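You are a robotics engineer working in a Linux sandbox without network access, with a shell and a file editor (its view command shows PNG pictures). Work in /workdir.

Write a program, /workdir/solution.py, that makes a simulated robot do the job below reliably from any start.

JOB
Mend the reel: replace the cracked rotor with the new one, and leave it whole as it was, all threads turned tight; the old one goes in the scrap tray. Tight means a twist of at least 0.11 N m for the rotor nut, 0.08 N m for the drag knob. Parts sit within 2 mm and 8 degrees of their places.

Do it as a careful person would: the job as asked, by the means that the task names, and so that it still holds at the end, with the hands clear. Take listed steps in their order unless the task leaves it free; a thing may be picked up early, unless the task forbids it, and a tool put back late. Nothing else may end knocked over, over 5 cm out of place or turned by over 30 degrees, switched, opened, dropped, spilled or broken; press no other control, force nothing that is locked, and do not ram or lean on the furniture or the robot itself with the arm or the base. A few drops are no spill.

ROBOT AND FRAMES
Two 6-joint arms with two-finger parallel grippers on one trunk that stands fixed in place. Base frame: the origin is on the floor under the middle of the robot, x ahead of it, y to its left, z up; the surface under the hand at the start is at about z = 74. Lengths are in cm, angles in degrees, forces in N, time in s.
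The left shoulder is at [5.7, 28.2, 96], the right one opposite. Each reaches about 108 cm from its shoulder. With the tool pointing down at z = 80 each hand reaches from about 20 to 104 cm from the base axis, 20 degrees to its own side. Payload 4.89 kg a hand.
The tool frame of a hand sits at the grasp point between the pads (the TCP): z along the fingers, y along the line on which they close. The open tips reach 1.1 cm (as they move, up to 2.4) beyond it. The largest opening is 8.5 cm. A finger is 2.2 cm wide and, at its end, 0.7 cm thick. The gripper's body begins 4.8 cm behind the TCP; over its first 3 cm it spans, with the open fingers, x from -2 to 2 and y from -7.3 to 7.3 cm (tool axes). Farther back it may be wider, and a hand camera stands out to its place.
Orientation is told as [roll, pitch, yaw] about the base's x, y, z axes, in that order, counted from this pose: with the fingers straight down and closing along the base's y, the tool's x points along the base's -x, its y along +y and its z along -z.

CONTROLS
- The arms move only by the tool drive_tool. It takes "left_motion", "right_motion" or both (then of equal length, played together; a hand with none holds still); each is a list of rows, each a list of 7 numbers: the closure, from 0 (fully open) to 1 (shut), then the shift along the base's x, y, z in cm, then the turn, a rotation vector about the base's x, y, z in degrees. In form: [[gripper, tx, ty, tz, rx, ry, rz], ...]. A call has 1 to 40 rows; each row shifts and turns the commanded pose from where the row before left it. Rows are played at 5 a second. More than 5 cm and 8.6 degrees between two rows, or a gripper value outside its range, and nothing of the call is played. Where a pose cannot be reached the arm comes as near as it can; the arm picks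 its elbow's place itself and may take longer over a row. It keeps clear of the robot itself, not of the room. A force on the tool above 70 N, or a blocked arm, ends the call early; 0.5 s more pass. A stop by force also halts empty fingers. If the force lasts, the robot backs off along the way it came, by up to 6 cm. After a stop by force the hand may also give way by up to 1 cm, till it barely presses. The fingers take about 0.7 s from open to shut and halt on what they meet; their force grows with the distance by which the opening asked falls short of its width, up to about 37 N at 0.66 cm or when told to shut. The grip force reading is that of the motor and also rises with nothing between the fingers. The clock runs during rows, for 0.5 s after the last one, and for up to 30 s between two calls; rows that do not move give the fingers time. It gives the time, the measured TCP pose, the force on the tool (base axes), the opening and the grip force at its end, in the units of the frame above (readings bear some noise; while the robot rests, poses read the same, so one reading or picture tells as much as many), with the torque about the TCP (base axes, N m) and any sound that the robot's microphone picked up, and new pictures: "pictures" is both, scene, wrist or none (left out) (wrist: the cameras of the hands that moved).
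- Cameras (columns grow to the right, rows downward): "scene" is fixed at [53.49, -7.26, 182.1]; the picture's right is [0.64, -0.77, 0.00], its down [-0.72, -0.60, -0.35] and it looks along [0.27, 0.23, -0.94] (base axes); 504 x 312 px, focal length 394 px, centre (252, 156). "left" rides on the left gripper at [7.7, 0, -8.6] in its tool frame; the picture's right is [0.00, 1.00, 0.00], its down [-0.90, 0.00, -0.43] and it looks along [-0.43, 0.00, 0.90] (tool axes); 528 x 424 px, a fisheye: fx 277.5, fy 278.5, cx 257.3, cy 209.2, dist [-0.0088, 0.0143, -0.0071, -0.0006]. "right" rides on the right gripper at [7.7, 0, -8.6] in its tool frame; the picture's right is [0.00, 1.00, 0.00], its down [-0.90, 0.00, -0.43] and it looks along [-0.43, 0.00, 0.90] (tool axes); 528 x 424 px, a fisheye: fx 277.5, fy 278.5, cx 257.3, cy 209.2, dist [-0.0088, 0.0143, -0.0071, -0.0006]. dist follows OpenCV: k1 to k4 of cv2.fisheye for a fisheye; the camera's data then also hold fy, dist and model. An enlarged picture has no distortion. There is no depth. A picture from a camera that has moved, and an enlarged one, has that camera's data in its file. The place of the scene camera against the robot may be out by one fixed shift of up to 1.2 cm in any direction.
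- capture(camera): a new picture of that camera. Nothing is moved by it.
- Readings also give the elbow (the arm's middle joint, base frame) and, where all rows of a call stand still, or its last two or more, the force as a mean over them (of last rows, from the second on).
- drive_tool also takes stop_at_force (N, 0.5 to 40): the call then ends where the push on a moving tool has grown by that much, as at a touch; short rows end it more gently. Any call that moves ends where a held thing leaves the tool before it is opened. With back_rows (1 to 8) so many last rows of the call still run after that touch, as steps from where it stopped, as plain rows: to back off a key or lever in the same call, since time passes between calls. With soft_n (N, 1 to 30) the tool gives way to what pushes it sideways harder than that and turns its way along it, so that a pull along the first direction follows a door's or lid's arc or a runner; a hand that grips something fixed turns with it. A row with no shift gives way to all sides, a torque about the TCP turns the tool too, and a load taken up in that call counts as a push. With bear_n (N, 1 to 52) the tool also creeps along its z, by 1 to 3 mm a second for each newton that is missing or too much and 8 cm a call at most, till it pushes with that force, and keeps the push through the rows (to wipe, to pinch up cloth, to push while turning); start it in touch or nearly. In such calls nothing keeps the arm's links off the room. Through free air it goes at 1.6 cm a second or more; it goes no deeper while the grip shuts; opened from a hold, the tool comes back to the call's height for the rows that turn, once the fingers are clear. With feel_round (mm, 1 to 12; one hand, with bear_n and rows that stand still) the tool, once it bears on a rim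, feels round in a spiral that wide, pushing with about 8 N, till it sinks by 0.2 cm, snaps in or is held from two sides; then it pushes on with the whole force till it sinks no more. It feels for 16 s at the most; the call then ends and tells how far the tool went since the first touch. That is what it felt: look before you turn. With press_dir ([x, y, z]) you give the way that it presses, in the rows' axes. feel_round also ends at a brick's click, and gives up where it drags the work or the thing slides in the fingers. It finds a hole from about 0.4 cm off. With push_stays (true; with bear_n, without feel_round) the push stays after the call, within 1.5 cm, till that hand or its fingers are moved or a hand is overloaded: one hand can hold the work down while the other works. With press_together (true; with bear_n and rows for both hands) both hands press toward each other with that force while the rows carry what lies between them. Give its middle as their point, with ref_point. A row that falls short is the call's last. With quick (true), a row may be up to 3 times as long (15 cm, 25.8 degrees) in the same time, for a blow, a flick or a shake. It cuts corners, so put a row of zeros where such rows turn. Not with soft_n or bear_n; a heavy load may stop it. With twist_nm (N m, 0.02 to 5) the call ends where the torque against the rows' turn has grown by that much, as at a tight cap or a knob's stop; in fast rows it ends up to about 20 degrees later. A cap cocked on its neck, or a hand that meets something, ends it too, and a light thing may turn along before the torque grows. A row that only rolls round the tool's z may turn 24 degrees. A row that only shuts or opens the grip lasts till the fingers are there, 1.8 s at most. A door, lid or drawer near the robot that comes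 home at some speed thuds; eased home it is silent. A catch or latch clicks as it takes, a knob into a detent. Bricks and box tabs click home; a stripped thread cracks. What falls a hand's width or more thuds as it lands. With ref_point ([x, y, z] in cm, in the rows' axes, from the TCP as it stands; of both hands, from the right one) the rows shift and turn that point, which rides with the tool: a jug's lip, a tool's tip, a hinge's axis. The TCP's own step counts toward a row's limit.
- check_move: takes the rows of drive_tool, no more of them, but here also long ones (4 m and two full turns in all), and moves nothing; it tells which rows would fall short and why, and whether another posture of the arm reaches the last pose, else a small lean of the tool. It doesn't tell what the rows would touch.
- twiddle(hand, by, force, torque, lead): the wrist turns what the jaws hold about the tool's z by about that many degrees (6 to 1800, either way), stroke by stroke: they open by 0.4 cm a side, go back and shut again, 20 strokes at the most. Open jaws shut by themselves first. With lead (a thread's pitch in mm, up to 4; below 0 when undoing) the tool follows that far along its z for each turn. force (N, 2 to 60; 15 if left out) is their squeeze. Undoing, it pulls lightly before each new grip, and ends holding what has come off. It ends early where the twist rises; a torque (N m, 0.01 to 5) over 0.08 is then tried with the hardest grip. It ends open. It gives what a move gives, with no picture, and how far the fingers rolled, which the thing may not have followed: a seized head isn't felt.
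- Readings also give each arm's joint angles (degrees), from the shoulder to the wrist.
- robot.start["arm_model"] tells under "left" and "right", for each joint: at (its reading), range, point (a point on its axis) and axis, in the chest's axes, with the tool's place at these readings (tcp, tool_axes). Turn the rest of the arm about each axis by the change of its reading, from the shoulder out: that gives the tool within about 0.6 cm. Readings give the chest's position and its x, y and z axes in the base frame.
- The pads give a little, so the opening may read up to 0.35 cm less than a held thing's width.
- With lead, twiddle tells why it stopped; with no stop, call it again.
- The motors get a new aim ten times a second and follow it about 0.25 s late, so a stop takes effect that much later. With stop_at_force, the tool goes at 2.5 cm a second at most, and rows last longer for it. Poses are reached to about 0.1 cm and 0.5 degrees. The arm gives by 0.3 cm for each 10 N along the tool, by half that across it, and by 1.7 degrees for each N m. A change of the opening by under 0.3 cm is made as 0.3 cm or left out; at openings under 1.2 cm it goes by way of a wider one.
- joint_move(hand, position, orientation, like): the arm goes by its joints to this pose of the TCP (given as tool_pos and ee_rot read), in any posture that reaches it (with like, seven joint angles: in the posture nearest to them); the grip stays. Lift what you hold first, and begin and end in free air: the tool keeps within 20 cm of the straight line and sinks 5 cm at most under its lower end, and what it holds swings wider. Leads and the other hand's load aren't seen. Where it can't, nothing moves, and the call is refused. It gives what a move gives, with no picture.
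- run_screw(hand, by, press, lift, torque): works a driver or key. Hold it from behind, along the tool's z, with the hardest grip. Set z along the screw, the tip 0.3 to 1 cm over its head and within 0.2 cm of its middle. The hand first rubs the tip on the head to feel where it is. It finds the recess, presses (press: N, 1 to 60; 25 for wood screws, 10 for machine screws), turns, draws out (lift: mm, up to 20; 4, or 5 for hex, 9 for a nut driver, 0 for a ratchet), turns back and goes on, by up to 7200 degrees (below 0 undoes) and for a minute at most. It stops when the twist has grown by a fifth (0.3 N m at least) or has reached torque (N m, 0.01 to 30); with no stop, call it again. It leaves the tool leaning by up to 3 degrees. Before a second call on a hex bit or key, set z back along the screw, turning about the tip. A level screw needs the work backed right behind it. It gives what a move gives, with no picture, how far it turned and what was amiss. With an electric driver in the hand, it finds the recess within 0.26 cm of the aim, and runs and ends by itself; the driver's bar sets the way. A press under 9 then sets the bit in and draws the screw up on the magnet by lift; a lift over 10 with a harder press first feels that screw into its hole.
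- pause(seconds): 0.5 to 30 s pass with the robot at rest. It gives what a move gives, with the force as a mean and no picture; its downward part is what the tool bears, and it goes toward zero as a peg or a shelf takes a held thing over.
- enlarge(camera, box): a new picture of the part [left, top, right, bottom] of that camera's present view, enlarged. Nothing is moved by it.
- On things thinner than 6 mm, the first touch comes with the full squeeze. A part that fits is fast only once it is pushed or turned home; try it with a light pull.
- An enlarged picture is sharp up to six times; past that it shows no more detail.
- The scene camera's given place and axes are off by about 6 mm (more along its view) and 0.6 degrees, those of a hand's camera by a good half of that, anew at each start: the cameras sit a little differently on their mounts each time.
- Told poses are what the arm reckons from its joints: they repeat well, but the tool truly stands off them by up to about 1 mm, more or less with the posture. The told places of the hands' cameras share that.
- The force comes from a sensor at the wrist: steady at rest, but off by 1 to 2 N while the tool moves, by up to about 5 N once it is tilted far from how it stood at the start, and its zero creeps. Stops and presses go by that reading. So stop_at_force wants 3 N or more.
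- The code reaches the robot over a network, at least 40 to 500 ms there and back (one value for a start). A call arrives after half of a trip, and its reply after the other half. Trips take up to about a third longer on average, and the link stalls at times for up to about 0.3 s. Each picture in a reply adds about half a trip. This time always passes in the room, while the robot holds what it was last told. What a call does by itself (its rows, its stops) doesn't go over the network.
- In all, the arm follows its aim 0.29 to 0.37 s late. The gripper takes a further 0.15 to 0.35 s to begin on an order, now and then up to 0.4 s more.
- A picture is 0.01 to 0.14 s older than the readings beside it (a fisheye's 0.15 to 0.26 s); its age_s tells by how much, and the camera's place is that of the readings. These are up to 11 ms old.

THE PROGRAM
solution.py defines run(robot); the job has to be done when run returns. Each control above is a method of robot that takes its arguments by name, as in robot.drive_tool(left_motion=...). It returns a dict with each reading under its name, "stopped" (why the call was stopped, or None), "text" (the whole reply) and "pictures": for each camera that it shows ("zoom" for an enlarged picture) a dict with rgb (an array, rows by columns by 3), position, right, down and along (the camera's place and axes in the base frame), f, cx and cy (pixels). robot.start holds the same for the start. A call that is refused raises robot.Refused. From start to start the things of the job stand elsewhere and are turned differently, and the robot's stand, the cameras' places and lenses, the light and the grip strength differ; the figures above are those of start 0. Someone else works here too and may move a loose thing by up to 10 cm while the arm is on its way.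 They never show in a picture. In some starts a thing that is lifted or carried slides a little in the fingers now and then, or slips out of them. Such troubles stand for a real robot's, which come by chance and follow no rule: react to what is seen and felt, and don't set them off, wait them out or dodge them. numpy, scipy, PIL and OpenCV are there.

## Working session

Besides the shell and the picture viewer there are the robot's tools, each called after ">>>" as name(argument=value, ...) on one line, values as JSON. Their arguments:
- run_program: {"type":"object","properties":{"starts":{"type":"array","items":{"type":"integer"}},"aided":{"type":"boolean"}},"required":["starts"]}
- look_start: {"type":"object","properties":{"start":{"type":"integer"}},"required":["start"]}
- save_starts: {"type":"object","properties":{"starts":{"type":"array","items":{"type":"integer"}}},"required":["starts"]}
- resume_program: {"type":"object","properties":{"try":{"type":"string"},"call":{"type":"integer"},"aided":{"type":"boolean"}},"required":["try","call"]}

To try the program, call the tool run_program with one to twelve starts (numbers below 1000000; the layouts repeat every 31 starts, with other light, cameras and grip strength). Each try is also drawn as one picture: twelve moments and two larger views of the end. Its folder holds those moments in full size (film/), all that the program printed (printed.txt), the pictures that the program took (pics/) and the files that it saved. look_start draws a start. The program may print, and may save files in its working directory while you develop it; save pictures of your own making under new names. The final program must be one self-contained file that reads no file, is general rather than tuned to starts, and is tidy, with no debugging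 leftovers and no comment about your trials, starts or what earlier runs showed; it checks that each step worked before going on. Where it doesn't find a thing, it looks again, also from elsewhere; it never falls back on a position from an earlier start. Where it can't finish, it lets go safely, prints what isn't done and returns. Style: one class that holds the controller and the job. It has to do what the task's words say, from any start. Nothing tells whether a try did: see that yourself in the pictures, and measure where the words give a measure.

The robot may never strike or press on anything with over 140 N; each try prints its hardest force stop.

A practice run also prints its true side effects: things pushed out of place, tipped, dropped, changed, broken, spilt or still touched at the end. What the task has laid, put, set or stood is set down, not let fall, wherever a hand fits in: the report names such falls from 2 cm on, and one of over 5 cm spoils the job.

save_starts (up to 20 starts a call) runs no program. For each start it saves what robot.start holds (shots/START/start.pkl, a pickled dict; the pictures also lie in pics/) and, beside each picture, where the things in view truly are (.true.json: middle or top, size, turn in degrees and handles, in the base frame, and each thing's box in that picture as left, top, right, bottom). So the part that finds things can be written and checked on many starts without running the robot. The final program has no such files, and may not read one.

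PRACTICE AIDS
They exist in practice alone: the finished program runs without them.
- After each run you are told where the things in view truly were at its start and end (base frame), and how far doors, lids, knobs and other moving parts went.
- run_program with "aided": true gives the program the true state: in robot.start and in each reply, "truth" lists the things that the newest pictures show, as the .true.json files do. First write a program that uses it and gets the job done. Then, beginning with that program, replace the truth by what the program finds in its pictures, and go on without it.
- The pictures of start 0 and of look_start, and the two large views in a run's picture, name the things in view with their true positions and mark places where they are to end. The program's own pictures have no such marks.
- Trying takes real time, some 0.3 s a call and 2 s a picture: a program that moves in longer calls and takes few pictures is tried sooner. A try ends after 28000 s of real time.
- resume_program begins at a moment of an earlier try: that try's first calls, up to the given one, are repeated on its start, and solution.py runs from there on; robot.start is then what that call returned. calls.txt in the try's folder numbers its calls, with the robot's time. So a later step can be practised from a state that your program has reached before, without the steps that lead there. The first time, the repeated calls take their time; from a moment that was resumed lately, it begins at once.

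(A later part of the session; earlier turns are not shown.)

```bash
cd /workdir; ls; ls dev runs; cat dev/reel.py
```

```text
__pycache__
dev
pics
runs
shots
solution.py
start0
dev:
col0.py
common.py
e1.py
e2.py
e3.py
e4.py
e5.py
e6.py
e7.py
e8.py
fit0.py
fit1.py
lay.py
lg.sh
m.png
m2.png
mk.sh
mont.py
pv.py
reel.py
scenes0.png
scenes1.png
t1.py
t2.py
vis.py
wrap.py
x1.py

runs:
002_start1
003_start1
004_start1
005_start1
006_start1
007_start1
008_start1
009_start1
010_start0
010_start3
010_start4
010_start8
011_start1
011_start3
012_start5
012_start8
"""Replaces the cracked rotor of a fishing reel that stands upright in a jig.

The drag knob, spool, spacer, click wheel and rotor nut come off and are laid
aside, the cracked rotor goes in the scrap tray, and the reel is built up again
on the new rotor. Things are found by their rims in the hand cameras' pictures.
Lengths are in cm, angles in degrees, forces in N and torques in N m.
"""
from types import SimpleNamespace

import cv2
import numpy as np
from scipy.optimize import least_squares
from scipy.spatial.transform import Rotation

# The parts. seat: height of the foot over the table when on the reel; radius: of all that belongs
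# to the part; width: where it is gripped; grip: height of the TCP over the foot; opening: of the
# fingers round it; mouth: height of the bore's lower end; torque: to which its thread is turned;
# rims: radius, height and half the arc that a camera sees of each round edge.
ROTOR = dict(seat=9.2, height=6.25, radius=5.3, width=4.2, grip=5.6, opening=5.4, mouth=0.0, torque=0.0,
             rims=((2.1, 3.85, 180), (1.96, 4.0, 180), (0.58, 4.0, 180)))
PARTS = {
    "drag knob": dict(seat=18.5, height=2.4, radius=1.9, width=3.8, grip=2.4, opening=5.0, mouth=0.0,
                      torque=0.2, colour="black", rims=((1.78, 1.4, 180), (1.9, 1.2, 70), (1.9, 0.03, 70))),
    "spool": dict(seat=12.1, height=6.25, radius=2.8, width=5.45, grip=6.1, opening=7.0, mouth=4.4,
                  torque=0.0, colour="gold",
                  rims=((2.75, 6.17, 180), (2.68, 6.25, 180), (0.34, 6.25, 180), (2.75, 6.0, 70))),
    "spool spacer": dict(seat=15.45, height=1.02, radius=0.8, width=1.6, grip=2.62, opening=3.0, mouth=0.0,
                         torque=0.0, colour="red",
                         rims=((0.8, 0.96, 180), (0.74, 1.02, 180), (0.41, 1.02, 180), (0.35, 0.96, 180),
                               (0.8, 0.05, 70))),
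    "click wheel": dict(seat=14.5, height=0.95, radius=1.2, width=2.3, grip=2.52, opening=3.5, mouth=0.0,
                        torque=0.0, colour="steel", rims=((1.13, 0.95, 180), (0.41, 0.95, 180), (0.35, 0.89, 180))),
    "rotor nut": dict(seat=13.2, height=1.0, radius=1.25, width=2.4, grip=2.55, opening=3.4, mouth=0.0,
                      torque=0.25, colour="gold", rims=((1.2, 1.0, 180), (0.6, 1.0, 180), (0.54, 0.94, 180))),
    "cracked rotor": dict(ROTOR, colour="grey"),
    "new rotor": dict(ROTOR, colour="black"),
}
# The spool with the knob on it, by which the whole reel is found.
REEL_TOP = dict(name="reel", radius=2.8, height=8.8, colour="gold",
                rims=((2.75, 6.17, 180), (2.68, 6.25, 180), (2.75, 6.0, 70), (1.78, 7.8, 180), (1.9, 6.43, 70)))
# The jig as upright cylinders: place toward the bail and to its left, radius, height.
JIG = ((0, 0, 0.5, 19.4), (0, 0, 3.2, 9.2), (-5, 0, 1.5, 8.2), (-8.9, 0, 1.4, 12.6),
       (0, -4, 1.2, 7), (3, -5, 1.2, 5.5), (5, -7.6, 2.4, 4))
# The hand as balls: place toward the camera and along the closing line, height over the TCP, radius.
HAND = ((0, 3.2, -0.5, 1.2), (0, -3.2, -0.5, 1.2), (0, 4.2, 3, 1.6), (0, -4.2, 3, 1.6), (0, 4.6, 6, 2),
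        (0, -4.6, 6, 2), (0, 0, 9, 4.2), (0, 0, 14, 4.5), (4.5, 0, 10, 2.5), (7.7, 0, 8.6, 2.8))

TABLE = 74.0            # rough height of the table; measured by touch before the work
SHAFT_TIP = 19.4        # over the table
THREAD_LENGTH = 0.6
LEAD = 0.1 / 360        # of both threads, for each degree
TRAY_SIDE, TRAY_FLOOR = 14.0, 0.4
FULL_OPENING = 8.5
FINGERTIP = 2.35        # how far the shut fingers reach beyond the TCP
WRIST_LIMIT = 165.0
GOOD_MATCH = 0.31
TRIES = 8

SIDES = {"left": 1, "right": -1}
PARKING = (48, 46, 36)                                          # x, y to the hand's side, height
LOOKOUTS = ((68, 25, 36, -15), (64, 2, 34, -15), (58, 38, 30, -10), (52, 10, 30, 0))    # the same and pitch
CELL = 0.25
GRID = np.stack(np.meshgrid(np.arange(38, 100, CELL), np.arange(-58, 58, CELL), indexing="ij"), -1)
UP = np.array([0.0, 0.0, 1.0])


class ReelRepair:
    """Drives the robot, one hand at a time, through the whole repair."""

    def __init__(self, robot):
        self.robot = robot
        self.state = robot.start
        self.parts = [SimpleNamespace(name=name, place=None, heading=0.0, home=0.0, on_reel=False, **shape)
                      for name, shape in PARTS.items()]
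        *self.stack, self.old_rotor, self.new_rotor = self.parts
        self.table = TABLE
        self.axis = self.tray = self.worker = self.held = None
        self.bare = np.zeros(GRID.shape[:2], bool)
        self.rows = []
        self.aim, self.opening, self.camera, self.camera_error = {}, {}, {}, {}
        for self.hand in SIDES:
            self.aim[self.hand] = self.pose()
            self.opening[self.hand] = FULL_OPENING
            self.camera[self.hand] = self.carried(robot.start["pictures"][self.hand], *self.tool_frame(inverse=True))
            self.map_table(robot.start["pictures"][self.hand])

    # ---- Geometry ----

    @staticmethod
    def rotation(angles):
        return Rotation.from_euler("xyz", angles, degrees=True)

    @staticmethod
    def wrapped(angle):
        return (angle + 180) % 360 - 180

    @staticmethod
    def distance(points, point):
        """Distance as seen from above."""
        return np.linalg.norm(np.asarray(points)[..., :2] - np.asarray(point)[..., :2], axis=-1)

    @staticmethod
    def carried(picture, shift, turn):
        """The picture with its camera turned and shifted."""
        axes = {key: turn @ picture[key] for key in ("right", "down", "along")}
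        return dict(picture, position=shift + turn @ picture["position"], **axes)

    @staticmethod
    def project(picture, points):
        """Columns and rows at which the points show."""
        rays = points - picture["position"]
        x, y, z = rays @ picture["right"], rays @ picture["down"], rays @ picture["along"]
        if picture.get("model") == "fisheye":
            radius = np.hypot(x, y) + 1e-9
            angle = np.arctan2(radius, z)
            scale = angle * np.polyval([*picture["dist"][::-1], 1], angle ** 2) / radius
        else:
            scale = 1 / z
        return np.stack([picture["cx"] + picture["f"] * scale * x,
                         picture["cy"] + picture.get("fy", picture["f"]) * scale * y], -1)

    # ---- Readings ----

    def read(self, name):
        return np.array(self.state[f"{self.hand}_{name}"], float)

    def wrist(self):
        """Angle of the last joint, counted anticlockwise from above."""
        return SIDES[self.hand] * self.read("joint angles")[6]

    def pose(self):
        """Position, roll, pitch and yaw of the tool; the yaw runs on with the wrist."""
        roll, pitch, yaw = self.read("ee_rot")
        return np.array([*self.read("tool_pos"), roll, pitch, self.wrist() + self.wrapped(yaw - self.wrist())])

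    def tool_frame(self, inverse=False):
        pose = self.pose()
        axes = self.rotation(pose[3:]).as_matrix() @ np.diag([-1.0, 1.0, -1.0])
        return (-axes.T @ pose[:3], axes.T) if inverse else (pose[:3], axes)

    def grips(self, part):
        return abs(self.read("width") - part.width) < 0.4

    def spare_reach(self, hand, xy, z):
        """How much farther the hand could reach at this height with its fingers down."""
        shoulder = np.add(self.robot.start["chest position"], self.robot.start["arm_model"][hand]["point"][0])
        return 88.4 - 0.225 * (z - shoulder[2]) - self.distance(xy, shoulder)

    # ---- Motion ----

    def plan(self, xy=None, z=None, yaw=None, pitch=0.0, opening=None, step=4.5, turn=8.0):
        """Queues the rows of a straight move; one with a new xy also sets the tool's lean."""
        start = self.aim[self.hand]
        goal = start.copy()
        if xy is not None:
            goal[:2], goal[3:5] = xy[:2], (0.0, pitch)
        goal[2] = start[2] if z is None else z
        goal[5] = start[5] if yaw is None else yaw
        if opening is not None:
            self.opening[self.hand] = opening
        closure = 1 - self.opening[self.hand] / FULL_OPENING
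        change = goal - start
        count = int(max(np.linalg.norm(change[:3]) / step, np.linalg.norm(change[3:]) / turn)) + 1
        attitudes = self.rotation(np.linspace(start[3:], goal[3:], count + 1))
        for rotation_vector in (attitudes[1:] * attitudes[:-1].inv()).as_rotvec(degrees=True):
            self.rows.append(np.r_[closure, change[:3] / count, rotation_vector].round(5).tolist())
        self.aim[self.hand] = goal

    def plan_roll(self, angle, lead=0.0, turn=23.8):
        aim = self.aim[self.hand]
        self.plan(z=aim[2] + lead * angle, yaw=aim[5] + angle, turn=turn)

    def play(self, rest=0, **options):
        """Plays the queued rows and then some still ones; False if that ended early."""
        for _ in range(rest):
            self.plan()
        rows, self.rows = self.rows, []
        for first in range(0, len(rows), 40):
            self.state = self.robot.drive_tool(**{f"{self.hand}_motion": rows[first:first + 40]}, **options)
            if self.state["stopped"]:
                self.aim[self.hand] = self.pose()
                return False
        return True

    def move(self, rest=0, **goal):
        self.plan(**goal)
        return self.play(rest)

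    def feel(self, z, force=4.0):
        """Goes straight up or down with care; True if the hand met something on the way."""
        self.aim[self.hand][2] = self.pose()[2]
        self.plan(z=z, step=0.5)
        return not self.play(stop_at_force=force)

    def hover(self, xy, z):
        """Comes to rest with the measured TCP right over xy."""
        if not self.move(xy=xy, z=z + 0.3, step=3.0):
            return False
        self.aim[self.hand][:3] = self.pose()[:3]
        return self.move(xy=xy, z=z, rest=1)

    def cruise_height(self, xy):
        """The TCP's height for a free passage: over the loose parts, and over the reel when near it."""
        hang = self.held.grip if self.held else FINGERTIP
        high = self.table + max(SHAFT_TIP + 0.8 + hang, 24.0)
        low = self.table + (8.0 + hang if self.held else 16.0)
        return high if self.axis is None else np.interp(self.distance(xy, self.axis), (14, 24), (high, low))

    def travel(self, xy, yaw=0.0, z=0.0, pitch=0.0, opening=None):
        """Rises and crosses over to xy, ending at z or at the cruise height, whichever is higher."""
        height = self.cruise_height(self.aim[self.hand])
        if self.aim[self.hand][2] < height - 0.2 and not self.move(z=height):
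            return False
        start = self.aim[self.hand]
        goal = np.array([xy[0], xy[1], max(z, self.cruise_height(xy)), 0.0, pitch, yaw])
        if np.abs(goal - start).max() < 0.3 and opening in (None, self.opening[self.hand]):
            return True
        count = int(max(np.linalg.norm(goal[:3] - start[:3]) / 3.5, abs(yaw - start[5]) / 7.5)) + 1
        for pose in np.linspace(start, goal, count + 1)[1:]:
            self.plan(pose[:2], max(pose[2], self.cruise_height(pose)), pose[5], pose[4], opening)
        return self.play(rest=1)

    def park(self):
        x, y, height = PARKING
        self.travel((x, SIDES[self.hand] * y), z=self.table + height)

    def use(self, hand):
        """Changes hands; the idle one gets out of the way."""
        if hand != self.hand:
            self.park()
            self.hand = hand

    # ---- Pictures ----

    def corrected(self, picture):
        """The picture with the measured error of the camera's mount taken out."""
        error = self.camera_error.get(self.hand, np.zeros(6))
        axes = self.tool_frame()[1]
        turn = Rotation.from_rotvec(axes @ error[3:], degrees=True).as_matrix()
        return self.carried(picture, picture["position"] + axes @ error[:3] - turn @ picture["position"], turn)

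    def close_up(self, point, radius):
        """An enlarged picture of what lies within the radius of the point."""
        camera = self.corrected(self.carried(self.camera[self.hand], *self.tool_frame()))
        size = np.array(camera["rgb"].shape[1::-1])
        half = np.clip(camera["f"] * radius / np.linalg.norm(point - camera["position"]), 44, 170)
        centre = np.clip(self.project(camera, point), half, size - half)
        box = np.r_[centre - half, centre + half].astype(int).tolist()
        return self.corrected(self.robot.enlarge(camera=self.hand, box=box)["pictures"]["zoom"])

    def scan(self):
        """A wide picture; with an empty hand it also renews the map of the bare table."""
        picture = self.corrected(self.robot.capture(camera=self.hand)["pictures"][self.hand])
        if not self.held:
            self.map_table(picture)
        return picture

    def map_table(self, picture):
        colours = self.colours(picture, self.table)
        wood = cv2.morphologyEx(colours["wood"].astype(np.uint8), cv2.MORPH_CLOSE, np.ones((5, 5), np.uint8))
        self.bare[colours["seen"]] = wood[colours["seen"]]

    def colours(self, picture, z):
        """Masks over GRID of what shows at this height, by its colour against the table's wood."""
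        pixels = self.project(picture, np.dstack([GRID, np.full(GRID.shape[:2], z)]))
        column, row = pixels[..., 0] - picture["cx"], pixels[..., 1] - picture["cy"]
        seen = (np.hypot(column, row) < 1.02 * picture["f"]) & (np.abs(column) < 250) & (row > -200) & (row < 40)
        levels = np.log(cv2.remap(picture["rgb"], pixels.astype(np.float32), None, cv2.INTER_LINEAR) + 4.0)
        levels -= np.log(np.median(picture["rgb"][:200, 100:430].reshape(-1, 3), axis=0) + 4.0)
        red, blue, light = levels[..., 0] - levels[..., 1], levels[..., 2] - levels[..., 1], levels[..., 1]
        wood = (np.abs(red) < 0.15) & (np.abs(blue) < 0.25) & (light > -0.9) & (light < 0.7)
        masks = dict(seen=seen, wood=wood, red=red > 0.6, black=(light < -0.6) & (blue > 0.15) & (red < 0.3),
                     grey=(light > -0.7) & (blue > 0.15), gold=(blue < -0.3) & (red < 0.5),
                     steel=~wood & (red < 0.1))
        return {name: mask & seen for name, mask in masks.items()}

    # ---- Matching shapes ----

    def match(self, picture, points, tangents, blur):
        """How well the picture's edges run along each set of points, from -1 to 1."""
        middle = points.reshape(-1, 3).mean(axis=0)
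        sigma = max(0.8, blur * picture["f"] / np.linalg.norm(middle - picture["position"]))
        image = cv2.GaussianBlur(np.sqrt(picture["rgb"].astype(np.float32) / 255), (0, 0), sigma)
        across, down = (0.31 * sigma * cv2.Sobel(image, -1, *order) for order in ((1, 0), (0, 1)))
< truncated lines 339-570 >
...   self.plan_roll(2 * WRIST_LIMIT, LEAD)
            height = min(height + 2 * WRIST_LIMIT * LEAD, self.table + part.seat + THREAD_LENGTH + part.grip)
            self.plan(z=self.aim[self.hand][2] + 0.25)
            self.play(rest=3)
            if self.read("wrist_force")[2] - self.force_zero[2] > -2.0 and not self.feel(height + 1.2, force=8):
                return True
            self.plan(z=height - 0.04)
        self.play()
        return False

    def screw_on(self, part):
        """Turns the part down its thread, at last in small steps, till it takes its torque."""
        turned, small_steps, twists = 0.0, 0, [0.0]
        self.move(z=self.aim[self.hand][2] - 0.1)
        while turned < 12 * 360:
            if self.wrist() < 8 - WRIST_LIMIT and not self.regrip(part, WRIST_LIMIT):
                return False
            before = self.wrist()
            if small_steps:
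                self.plan_roll(-3.0, LEAD)
                self.play()
                twists.append(self.read("moment")[2] - self.twist_zero)
                if twists[-1] > part.torque or (len(twists) > 15 and np.median(twists[-15:]) > 0.7 * part.torque):
                    return True
                small_steps = 4 if twists[-1] > 0.05 else small_steps - 1
            else:
                loose = turned < 4.3 * 360
                self.plan_roll(-WRIST_LIMIT - before, LEAD, turn=23.8 if loose else 8.4)
                small_steps = 0 if self.play(twist_nm=0.15 if loose else 0.06) else 4
            turned += max(before - self.wrist(), 3.0)
        return False

    # ---- Handling ----

    def sight_held(self, part, offset):
        """Where the held part's foot seems to be in the tool's frame, else None."""
        origin, axes = self.tool_frame()
        foot = self.look(part, origin + axes @ offset, 0.6, depth=1.2)
        return None if foot is None else axes.T @ (foot - origin)

    def held_foot(self):
        origin, axes = self.tool_frame()
        return origin + axes @ self.hold.offset

    def approach(self, part):
        """Brings the open hand close over a loose part and measures it anew; False if it has gone."""
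        self.travel(part.place, opening=FULL_OPENING)
        self.scan()
        foot = self.look(part, part.place, 1.5)
        if foot is not None and self.hand not in self.camera_error:
            foot = self.calibrate(part, foot)
        if foot is None:
            return False
        part.place = foot
        if self.is_rotor(part):
            part.heading = self.bail_heading(foot)
        self.plan(foot, opening=part.opening)
        self.plan_roll(self.grasp_yaw(part) - self.aim[self.hand][5])
        self.play()
        height = foot[2] + part.grip + 5
        if self.distance(foot, self.axis) < 18:
            self.feel(height)
        self.move(z=max(height, self.pose()[2]) if self.state["stopped"] else height, rest=2)
        foot = self.look(part, part.place, 0.6)
        part.place = part.place if foot is None else foot
        return foot is not None

    def take(self, part):
        """Grips the part, on the reel or on the table, and lifts it clear."""
        if part.on_reel:
            self.travel(self.axis, opening=FULL_OPENING)
            self.scan()
            self.plan(opening=part.opening)
            self.plan_roll(self.grasp_yaw(part) - self.aim[self.hand][5])
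        elif not self.approach(part):
            return False
        above = part.place[2] + part.height + FINGERTIP + 0.8
        if not self.hover(part.place, above):
            return False
        self.force_zero, self.twist_zero = self.read("wrist_force"), self.read("moment")[2]
        if self.feel(part.place[2] + part.grip) or not self.move(opening=0.0, rest=1) or not self.grips(part):
            self.move(opening=part.opening)
            return False
        origin, axes = self.tool_frame()
        foot = None if part.on_reel else self.look(part, part.place, 0.6)
        self.hold = SimpleNamespace(offset=axes.T @ ((part.place if foot is None else foot) - origin))
        self.hold.sight = self.hold.offset if part.on_reel else self.sight_held(part, self.hold.offset)
        if self.is_rotor(part):
            part.heading = self.bail_heading(self.held_foot(), part.heading, 14)
        self.hold.turn = part.heading - self.pose()[5]
        if part.on_reel and part.torque and not self.unscrew(part):
            raise RuntimeError(f"the {part.name} doesn't come off its thread")
        self.held = part
        clear = self.cruise_height(self.axis) if part.on_reel else self.pose()[2] + 1.0
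        if self.feel(clear, force=10) and self.grips(part):
            self.let_go(part)
            return False
        return self.grips(part)

    def let_go(self, part):
        """Opens the hand where it is and draws it up."""
        part.place = self.held_foot()
        part.heading = self.pose()[5] + self.hold.turn
        part.on_reel = self.distance(part.place, self.axis) < 1.0
        self.held = None
        self.move(opening=part.opening)
        self.move(z=self.cruise_height(part.place), rest=1)

    def set_down(self, part, xy, surface):
        """Lowers the held part till it stands on the surface; False if something else is in the way."""
        hang = self.pose()[2] - self.held_foot()[2]
        self.move(xy=xy, z=min(self.aim[self.hand][2], surface + hang + 7))
        if not self.grips(part):
            return False
        touched = self.feel(surface + hang - 0.8)
        if not self.grips(part) or not touched or self.held_foot()[2] > surface + 1.6:
            return False
        self.let_go(part)
        part.place[2] = surface
        return True

    def lay_aside(self, part, hands=None):
        """Sets the held part down on a free place that the hands can reach."""
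        for _ in range(3):
            xy = self.free_spot(part, hands or {self.hand, self.worker})
            if self.travel(xy) and self.set_down(part, xy, self.table):
                return True
            if not self.grips(part):
                return False
            self.bare[self.distance(GRID, xy) < 3] = False
        raise RuntimeError(f"there is no free place for the {part.name}")

    def scrap(self, part):
        """Stands the held rotor in the middle of the tray, and looks whether it is there."""
        for yaw in (0, 0, 60, -60, 0):
            heading = np.radians(yaw + self.hold.turn)
            xy = self.tray - 1.3 * np.array([np.cos(heading), np.sin(heading)])
            if self.spare_reach(self.hand, xy, self.cruise_height(xy)) < 0 or not self.travel(xy, yaw):
                return False
            middle = self.spot_tray(self.scan())
            if middle is not None:
                shift, self.tray = middle - self.tray, middle
                if np.linalg.norm(shift) < 1.5:
                    return self.set_down(part, xy + shift, self.table + TRAY_FLOOR) and self.in_tray(part)
        if self.lay_aside(part):
            self.tray = self.search("scrap tray", self.spot_tray)
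        return False

    def in_tray(self, part):
        self.move(z=self.aim[self.hand][2] + 3, opening=FULL_OPENING, rest=2)
        foot, middle = self.look(part, part.place, 1.5), self.spot_tray(self.scan())
        return foot is not None and middle is not None and self.distance(foot, middle) < 3.5

    def has_slid(self, part):
        """Whether the held part has moved in the fingers since it was gripped."""
        sight = self.sight_held(part, self.hold.offset)
        if sight is None or self.hold.sight is None:
            return True
        drift = sight - self.hold.sight
        ray = sight - part.rims[0][1] * UP - self.camera[self.hand]["position"]
        along = ray * (drift @ ray) / (ray @ ray)
        return np.linalg.norm(drift - along) > 0.06 or np.linalg.norm(along) > 0.35

    def slide_on(self, part):
        """Lowers the held part over the shaft to its seat or to the start of its thread."""
        offset = self.held_foot() - self.pose()[:3]
        end = self.table + part.seat + (THREAD_LENGTH if part.torque else 0.0)
        if not self.hover(self.axis - offset[:2], self.table + SHAFT_TIP + 0.4 - part.mouth - offset[2]):
            return False
        self.force_zero, self.twist_zero = self.read("wrist_force"), self.read("moment")[2]
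        for _ in range(4):
            self.feel(end - 0.5 - offset[2], force=5)
            if not self.grips(part):
                return False
            if self.held_foot()[2] < end + 0.2:
                return True
            self.play(rest=5, bear_n=8, feel_round=3)
            self.aim[self.hand] = self.pose()
        self.feel(self.cruise_height(self.axis), force=15)
        return False

    def mount(self, part):
        """Puts the held part on the reel as it was, and looks whether it sits."""
        if not self.travel(self.axis, 0.0 if part.torque else self.wrapped(part.home - self.hold.turn)):
            return False
        if part.torque:
            self.plan_roll(WRIST_LIMIT - self.wrist())
        if not self.play(rest=1) or self.has_slid(part) or not self.slide_on(part):
            return False
        tight = not part.torque or self.screw_on(part)
        self.let_go(part)
        return tight and self.seated(part)

    def seated(self, part):
        if not self.find_on_shaft(part) or abs(part.place[2] - self.table - part.seat) > 0.4:
            return False
        if self.is_rotor(part):
            part.heading = self.bail_heading(part.place)
            return abs(self.wrapped(part.heading - part.home)) < 4
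        return True

    def recover(self, part):
        """After a failed step: empties the hand and finds out where the part is."""
        if self.held and self.grips(part) and self.lay_aside(part):
            return
        near_reel = self.hand == self.worker and self.distance(self.pose(), self.axis) < 6
        self.held = None
        self.move(opening=part.opening)
        self.move(z=max(self.aim[self.hand][2], self.cruise_height(self.pose())))
        if not (near_reel and self.find_on_shaft(part)):
            self.find(part)

    def hand_for(self, xy):
        """The working hand if it reaches the place well, else the one that reaches it better."""
        spare = {hand: self.spare_reach(hand, xy, self.cruise_height(xy) + 3) for hand in SIDES}
        return self.worker if spare[self.worker] > 1.5 else max(spare, key=spare.get)

    def transfer(self, part, deliver):
        """Takes the part and delivers it, by way of the table if that needs both hands."""
        for _ in range(TRIES):
            giver = self.hand_for(self.tray) if deliver == self.scrap else self.worker
            taker = giver if self.spare_reach(giver, part.place, self.cruise_height(part.place) + 3) > 1.5 else None
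            self.use(self.worker if part.on_reel else taker or self.hand_for(part.place))
            if self.take(part):
                if self.hand == giver and deliver(part):
                    return
                if self.hand != giver and self.lay_aside(part, SIDES):
                    continue
            self.recover(part)
            if deliver == self.lay_aside and not part.on_reel:
                return
        raise RuntimeError(f"the {part.name} could not be moved to its place")

    # ---- The job ----

    def survey(self):
        """Finds the reel, the new rotor and the tray, and measures the reel closely."""
        knob, spool = self.stack[:2]
        reel = SimpleNamespace(**REEL_TOP)
        self.use("left")
        foot = self.search("reel", lambda picture: self.spot(picture, reel, self.table + spool.seat))
        self.axis = foot[:2]
        self.new_rotor.place = self.search("new rotor", lambda picture: self.spot(picture, self.new_rotor, self.table))
        self.tray = self.search("scrap tray", self.spot_tray)
        self.worker = max(SIDES, key=lambda hand: self.spare_reach(hand, foot, foot[2]))
        self.use(self.worker)
        for _ in range(3):
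            self.travel(foot, z=self.table + 26)
            seen = self.look(reel, foot, 2.5)
            seen = None if seen is None else self.calibrate(reel, seen)
            if seen is not None:
                break
        else:
            raise RuntimeError("the reel can't be measured")
        self.axis = seen[:2]
        top = self.table + knob.seat + knob.height + FINGERTIP
        self.plan(z=top + 1.5)
        self.plan_roll(-self.aim[self.hand][5])
        self.move(xy=self.axis, opening=0.0, rest=3)
        if not self.feel(top - 1.5):
            raise RuntimeError("the drag knob can't be felt")
        error = self.pose()[2] - top
        self.table += error
        self.camera_error[self.hand][2] -= error
        self.move(z=top + error + 1.0)
        for part in (*self.stack, self.old_rotor):
            part.place, part.on_reel = np.r_[self.axis, self.table + part.seat], True
        self.note_heading()

    def note_heading(self):
        """Measures how the cracked rotor is turned; the new one is to sit the same way."""
        self.travel(self.axis, opening=FULL_OPENING)
        heading = self.bail_heading(self.old_rotor.place)
        self.old_rotor.heading = self.old_rotor.home = self.new_rotor.home = heading

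    def steps(self):
        """The job's steps in their order, each with what it is called."""
        yield "find the reel, the new rotor and the tray", self.survey, ()
        for part in self.stack:
            yield f"take off the {part.name}", self.transfer, (part, self.lay_aside)
            if part.name == "spool":
                yield "measure the cracked rotor", self.note_heading, ()
        yield "put the cracked rotor in the tray", self.transfer, (self.old_rotor, self.scrap)
        for part in (self.new_rotor, *reversed(self.stack)):
            yield f"fit the {part.name}", self.transfer, (part, self.mount)

    def withdraw(self):
        """Sets down whatever is still held and takes the hand out of the way."""
        self.rows, self.aim[self.hand] = [], self.pose()
        if self.held and self.grips(self.held):
            self.lay_aside(self.held)
        self.held = None
        self.move(opening=min(self.read("width") + 1.2, FULL_OPENING))
        self.park()

    def mend(self):
        steps = list(self.steps())
        try:
            while steps:
                _, action, arguments = steps[0]
                action(*arguments)
                steps.pop(0)
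            print("The reel is mended, and the cracked rotor is in the scrap tray.")
        except (RuntimeError, self.robot.Refused) as trouble:
            print(f"Stopped: {trouble}. Not done: {'; '.join(name for name, _, _ in steps)}.")
        try:
            self.withdraw()
        except (RuntimeError, self.robot.Refused) as trouble:
            print(f"The hand could not be withdrawn: {trouble}.")


def run(robot):
    ReelRepair(robot).mend()
```

```bash
cd /workdir; cat dev/wrap.py; cat dev/mk.sh; cat dev/lg.sh; cat dev/x1.py; cat dev/pv.py; cat dev/t2.py
```

```text
# ======== dev logging ========
import time as _time, traceback as _tb, pickle as _pk
_LOG=open('log.txt','w',buffering=1)
def _f(v):
    if isinstance(v,SimpleNamespace): return getattr(v,'name','ns')
    if isinstance(v,dict): return 'pic' if 'rgb' in v else '{'+','.join(f'{k}={_f(x)}' for k,x in v.items())+'}'
    if isinstance(v,np.ndarray): return str(np.round(v,2).tolist()) if v.size<12 else 'arr'
    if isinstance(v,(float,np.floating)): return '%.2f'%v
    if isinstance(v,(tuple,list)): return '('+','.join(_f(x) for x in v)+')'
    if callable(v): return getattr(v,'__name__','fn')
    return str(v)
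class _Proxy:
    def __init__(s,r): s.r=r; s.start=r.start; s.Refused=r.Refused; s.n=0; s.t=0; s.job=None; s.truth={}; s.depth=0; s.np=0
    def log(s,x): _LOG.write('%6.1f %s%s\n'%(s.t,' '*s.depth,x))
    def __getattr__(s,name):
        def call(**kw):
            s.n+=1; r=getattr(s.r,name)(**kw); s.t=r.get('t',s.t); j=s.job
            if name=='drive_tool':
                h=j.hand; rows=kw[h+'_motion']; o={k:v for k,v in kw.items() if not k.endswith('_motion')}
                e=np.array(r[h+'_tool_pos'])-j.aim[h][:3]
                extra=' | '.join(l for l in r['text'].split('\n') if l and not l.startswith(('left_','right_','chest','t:','left joints','right joints')))
                s.log(f"#{s.n} {h[0]} n{len(rows)} {o or ''} p{r[h+'_tool_pos']} e{_f(e)} r{r[h+'_ee_rot']} F{r[h+'_wrist_force']} Mz{r[h+'_moment'][2]} w{r[h+'_width']} g{r[h+'_grip_force']} {extra[:260]}")
            else:
                s.np+=1
                if r.get('truth'):
                    for t in r['truth']: s.truth[t['name']]=dict(t,at=s.t)
                s.log(f"#{s.n} {name} {kw.get('box','')} pic{s.np}")
            return r
        return call
def _trace(name,short=False):
    f=getattr(ReelRepair,name)
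    def g(self,*a,**k):
        P=self.robot
        if not short: P.log(f'> {name} {_f(a)} {_f(k) if k else ""}'); P.depth+=1
        t0=_time.process_time()
        try: r=f(self,*a,**k)
        finally:
            if not short: P.depth-=1
        x=''
        if name in('fit','bail_heading'):
            nm=a[1].name if name=='fit' else None
            for n in ({'new rotor':['rotor'],'reel':['spool']}.get(nm,[nm]) if nm else ['rotor','cracked rotor']):
                t=P.truth.get(n)
                if t and t['at']==P.t:
                    c=np.array(t['centre'][:2]); b=np.radians(t['yaw']-90)
                    if 'rotor'==n or n=='cracked rotor': c=c-1.3*np.array([np.cos(b),np.sin(b)])
                    x+=f"  TRUE {n} {_f(c)} z{t['foot_top_z'][0]} hd{(t['yaw']-90)%360} tilt{t['tilt']}"
        if name=='calibrate': x=_f(self.camera_error.get(self.hand))
        if name=='take' and hasattr(self,'hold'): x=_f(vars(self.hold))
        if name=='survey': x=f'table {self.table:.2f} axis {_f(self.axis)} tray {_f(self.tray)} worker {self.worker}'
        P.log(f'< {name} {_f(a) if short else ""} {_f(k) if k and short else ""} -> {_f(r)} {x}'+(' cpu%.1f'%(_time.process_time()-t0) if short else ''))
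        return r
    setattr(ReelRepair,name,g)
for _n in 'survey search find find_on_shaft calibrate unscrew screw_on approach take set_down lay_aside scrap in_tray has_slid slide_on mount seated recover transfer withdraw spot right_up stand_up'.split():
    if hasattr(ReelRepair,_n): _trace(_n)
for _n in 'fit bail_heading spot_tray free_spot grasp_yaw sight_held'.split():
    if hasattr(ReelRepair,_n): _trace(_n,True)
_cu,_sc=ReelRepair.close_up,ReelRepair.scan
def _keep(self,p):
    d=dict(p); d['rgb']=cv2.imencode('.jpg',p['rgb'],[1,96])[1]; d['truth']={k:v for k,v in self.robot.truth.items() if v['at']==self.robot.t}; d['pose']=self.pose(); d['held']=self.held and self.held.name
    _PICS[self.robot.np]=d; return p
_PICS={}
ReelRepair.close_up=lambda self,*a:_keep(self,_cu(self,*a))
ReelRepair.scan=lambda self:_keep(self,_sc(self))
def run(robot):
    P=_Proxy(robot); job=ReelRepair(P); P.job=job
    try: MAIN(job)
    except Exception: print(_tb.format_exc()[-1200:]); P.log(_tb.format_exc())
    _pk.dump(_PICS,open('pics.pkl','wb'))
    print('sim time',P.t,'calls',P.n)
def MAIN(job): job.mend()
#!/bin/bash
# mk.sh clean | mk.sh dev [extra.py]
cd /workdir
if [ "$1" = clean ]; then cp dev/reel.py solution.py; else cat dev/reel.py dev/wrap.py $2 > solution.py; fi
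python3 -m py_compile solution.py && echo built
#!/bin/bash
# lg.sh run t0 t1 [all]
awk -v a=$2 -v b=$3 '$1>=a && $1<=b' /workdir/runs/$1/log.txt | grep -v -E "enlarge|capture|grasp_yaw|sight_held" | { if [ -z "$4" ]; then grep -E -v "^ *[0-9.]+ +#[0-9]+ [lr] n.* g[0-9.]+ $"; else cat; fi; } | sed -E -e 's/: the force on the tool changed.*/ FORCE/' -e 's/: the held thing left.*/ LEFT/' -e 's/: the torque grew.*/ TWIST/' -e 's/TRUE/T/g' -e "s/\{'stop_at_force': ([0-9.]+)\}/sf\1/" -e 's/ cpu[0-9.]+//' -e 's/, /,/g' -e 's/ +/ /g' -e 's/stopped in row/stop/' -e 's/\((left|right) hand\)//' -e 's/\(pic,/(/' | cut -c1-${W:-170}
def MAIN(job):
    job.survey(); k=job.stack[0]
    job.transfer(k,job.lay_aside); job.transfer(k,job.mount); job.withdraw()
# pv.py run out cols n1 n2 ...
import sys,pickle,cv2,numpy as np
from PIL import Image
def load(run):
    P=pickle.load(open(f'/workdir/runs/{run}/pics.pkl','rb'))
    for p in P.values(): p['rgb']=cv2.imdecode(p['rgb'],1)
    return P
def sheet(ims,cols,out='/workdir/dev/m.png',size=400):
    ims=[cv2.resize(i,(size,int(size*i.shape[0]/i.shape[1])),interpolation=cv2.INTER_AREA) for i in ims]
    M=np.zeros((size*((len(ims)+cols-1)//cols),size*cols,3),np.uint8)
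    for k,i in enumerate(ims): M[k//cols*size:k//cols*size+i.shape[0],k%cols*size:k%cols*size+size]=i
    Image.fromarray(M).save(out)
if __name__=='__main__':
    ims=[]; C={}
    for a in sys.argv[2:]:
        run,ns=a.split(':'); P=C.setdefault(run,load(run))
        for n in ns.split(','):
            im=(255*(P[int(n)]['rgb']/255.)**.75).astype(np.uint8); cv2.putText(im,n,(5,25),0,.9,(0,255,255),2); ims.append(im)
    sheet(ims,int(sys.argv[1]))
import sys; sys.path.insert(0,'/workdir/dev')
from pv import *; import reel; from reel import *
class Fake:
    def __init__(s,n=0): s.start=pickle.load(open(f'/workdir/shots/{n}/start.pkl','rb'))
j=ReelRepair(Fake()); PT={p.name:p for p in j.parts}
def draw(pic,P,col=(0,255,255),im=None):
    im=(255*(pic['rgb']/255.)**.75).astype(np.uint8) if im is None else im
    for u,v in j.project(pic,P): cv2.circle(im,(int(u*16),int(v*16)),22,col,-1,cv2.LINE_AA,4)
    return im
if __name__=='__main__':
  P=load('011_start1'); ims=[]
  for n,name in ((21,'spool spacer'),(24,'click wheel'),(27,'rotor nut'),(77,'new rotor')):
    p=PT[name]; g=np.array([82.02,14.96,74.03+p.seat]); pic=P[n]
    f,s=j.fit(pic,p,g,0.12); ray=f-pic['position']; print(n,np.round(f-g,2),s)
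    for blur in (.07,.035,.02):
        print('  ',blur,[round(float(j.match(pic,(f+j.rim_points([r],ray)[0])[None],j.rim_points([r],ray)[1],blur)[0]),2) for r in p.rims])
    ims.append(draw(pic,f+j.rim_points(p.rims,ray)[0]))
  sheet(ims,2,size=528)
```

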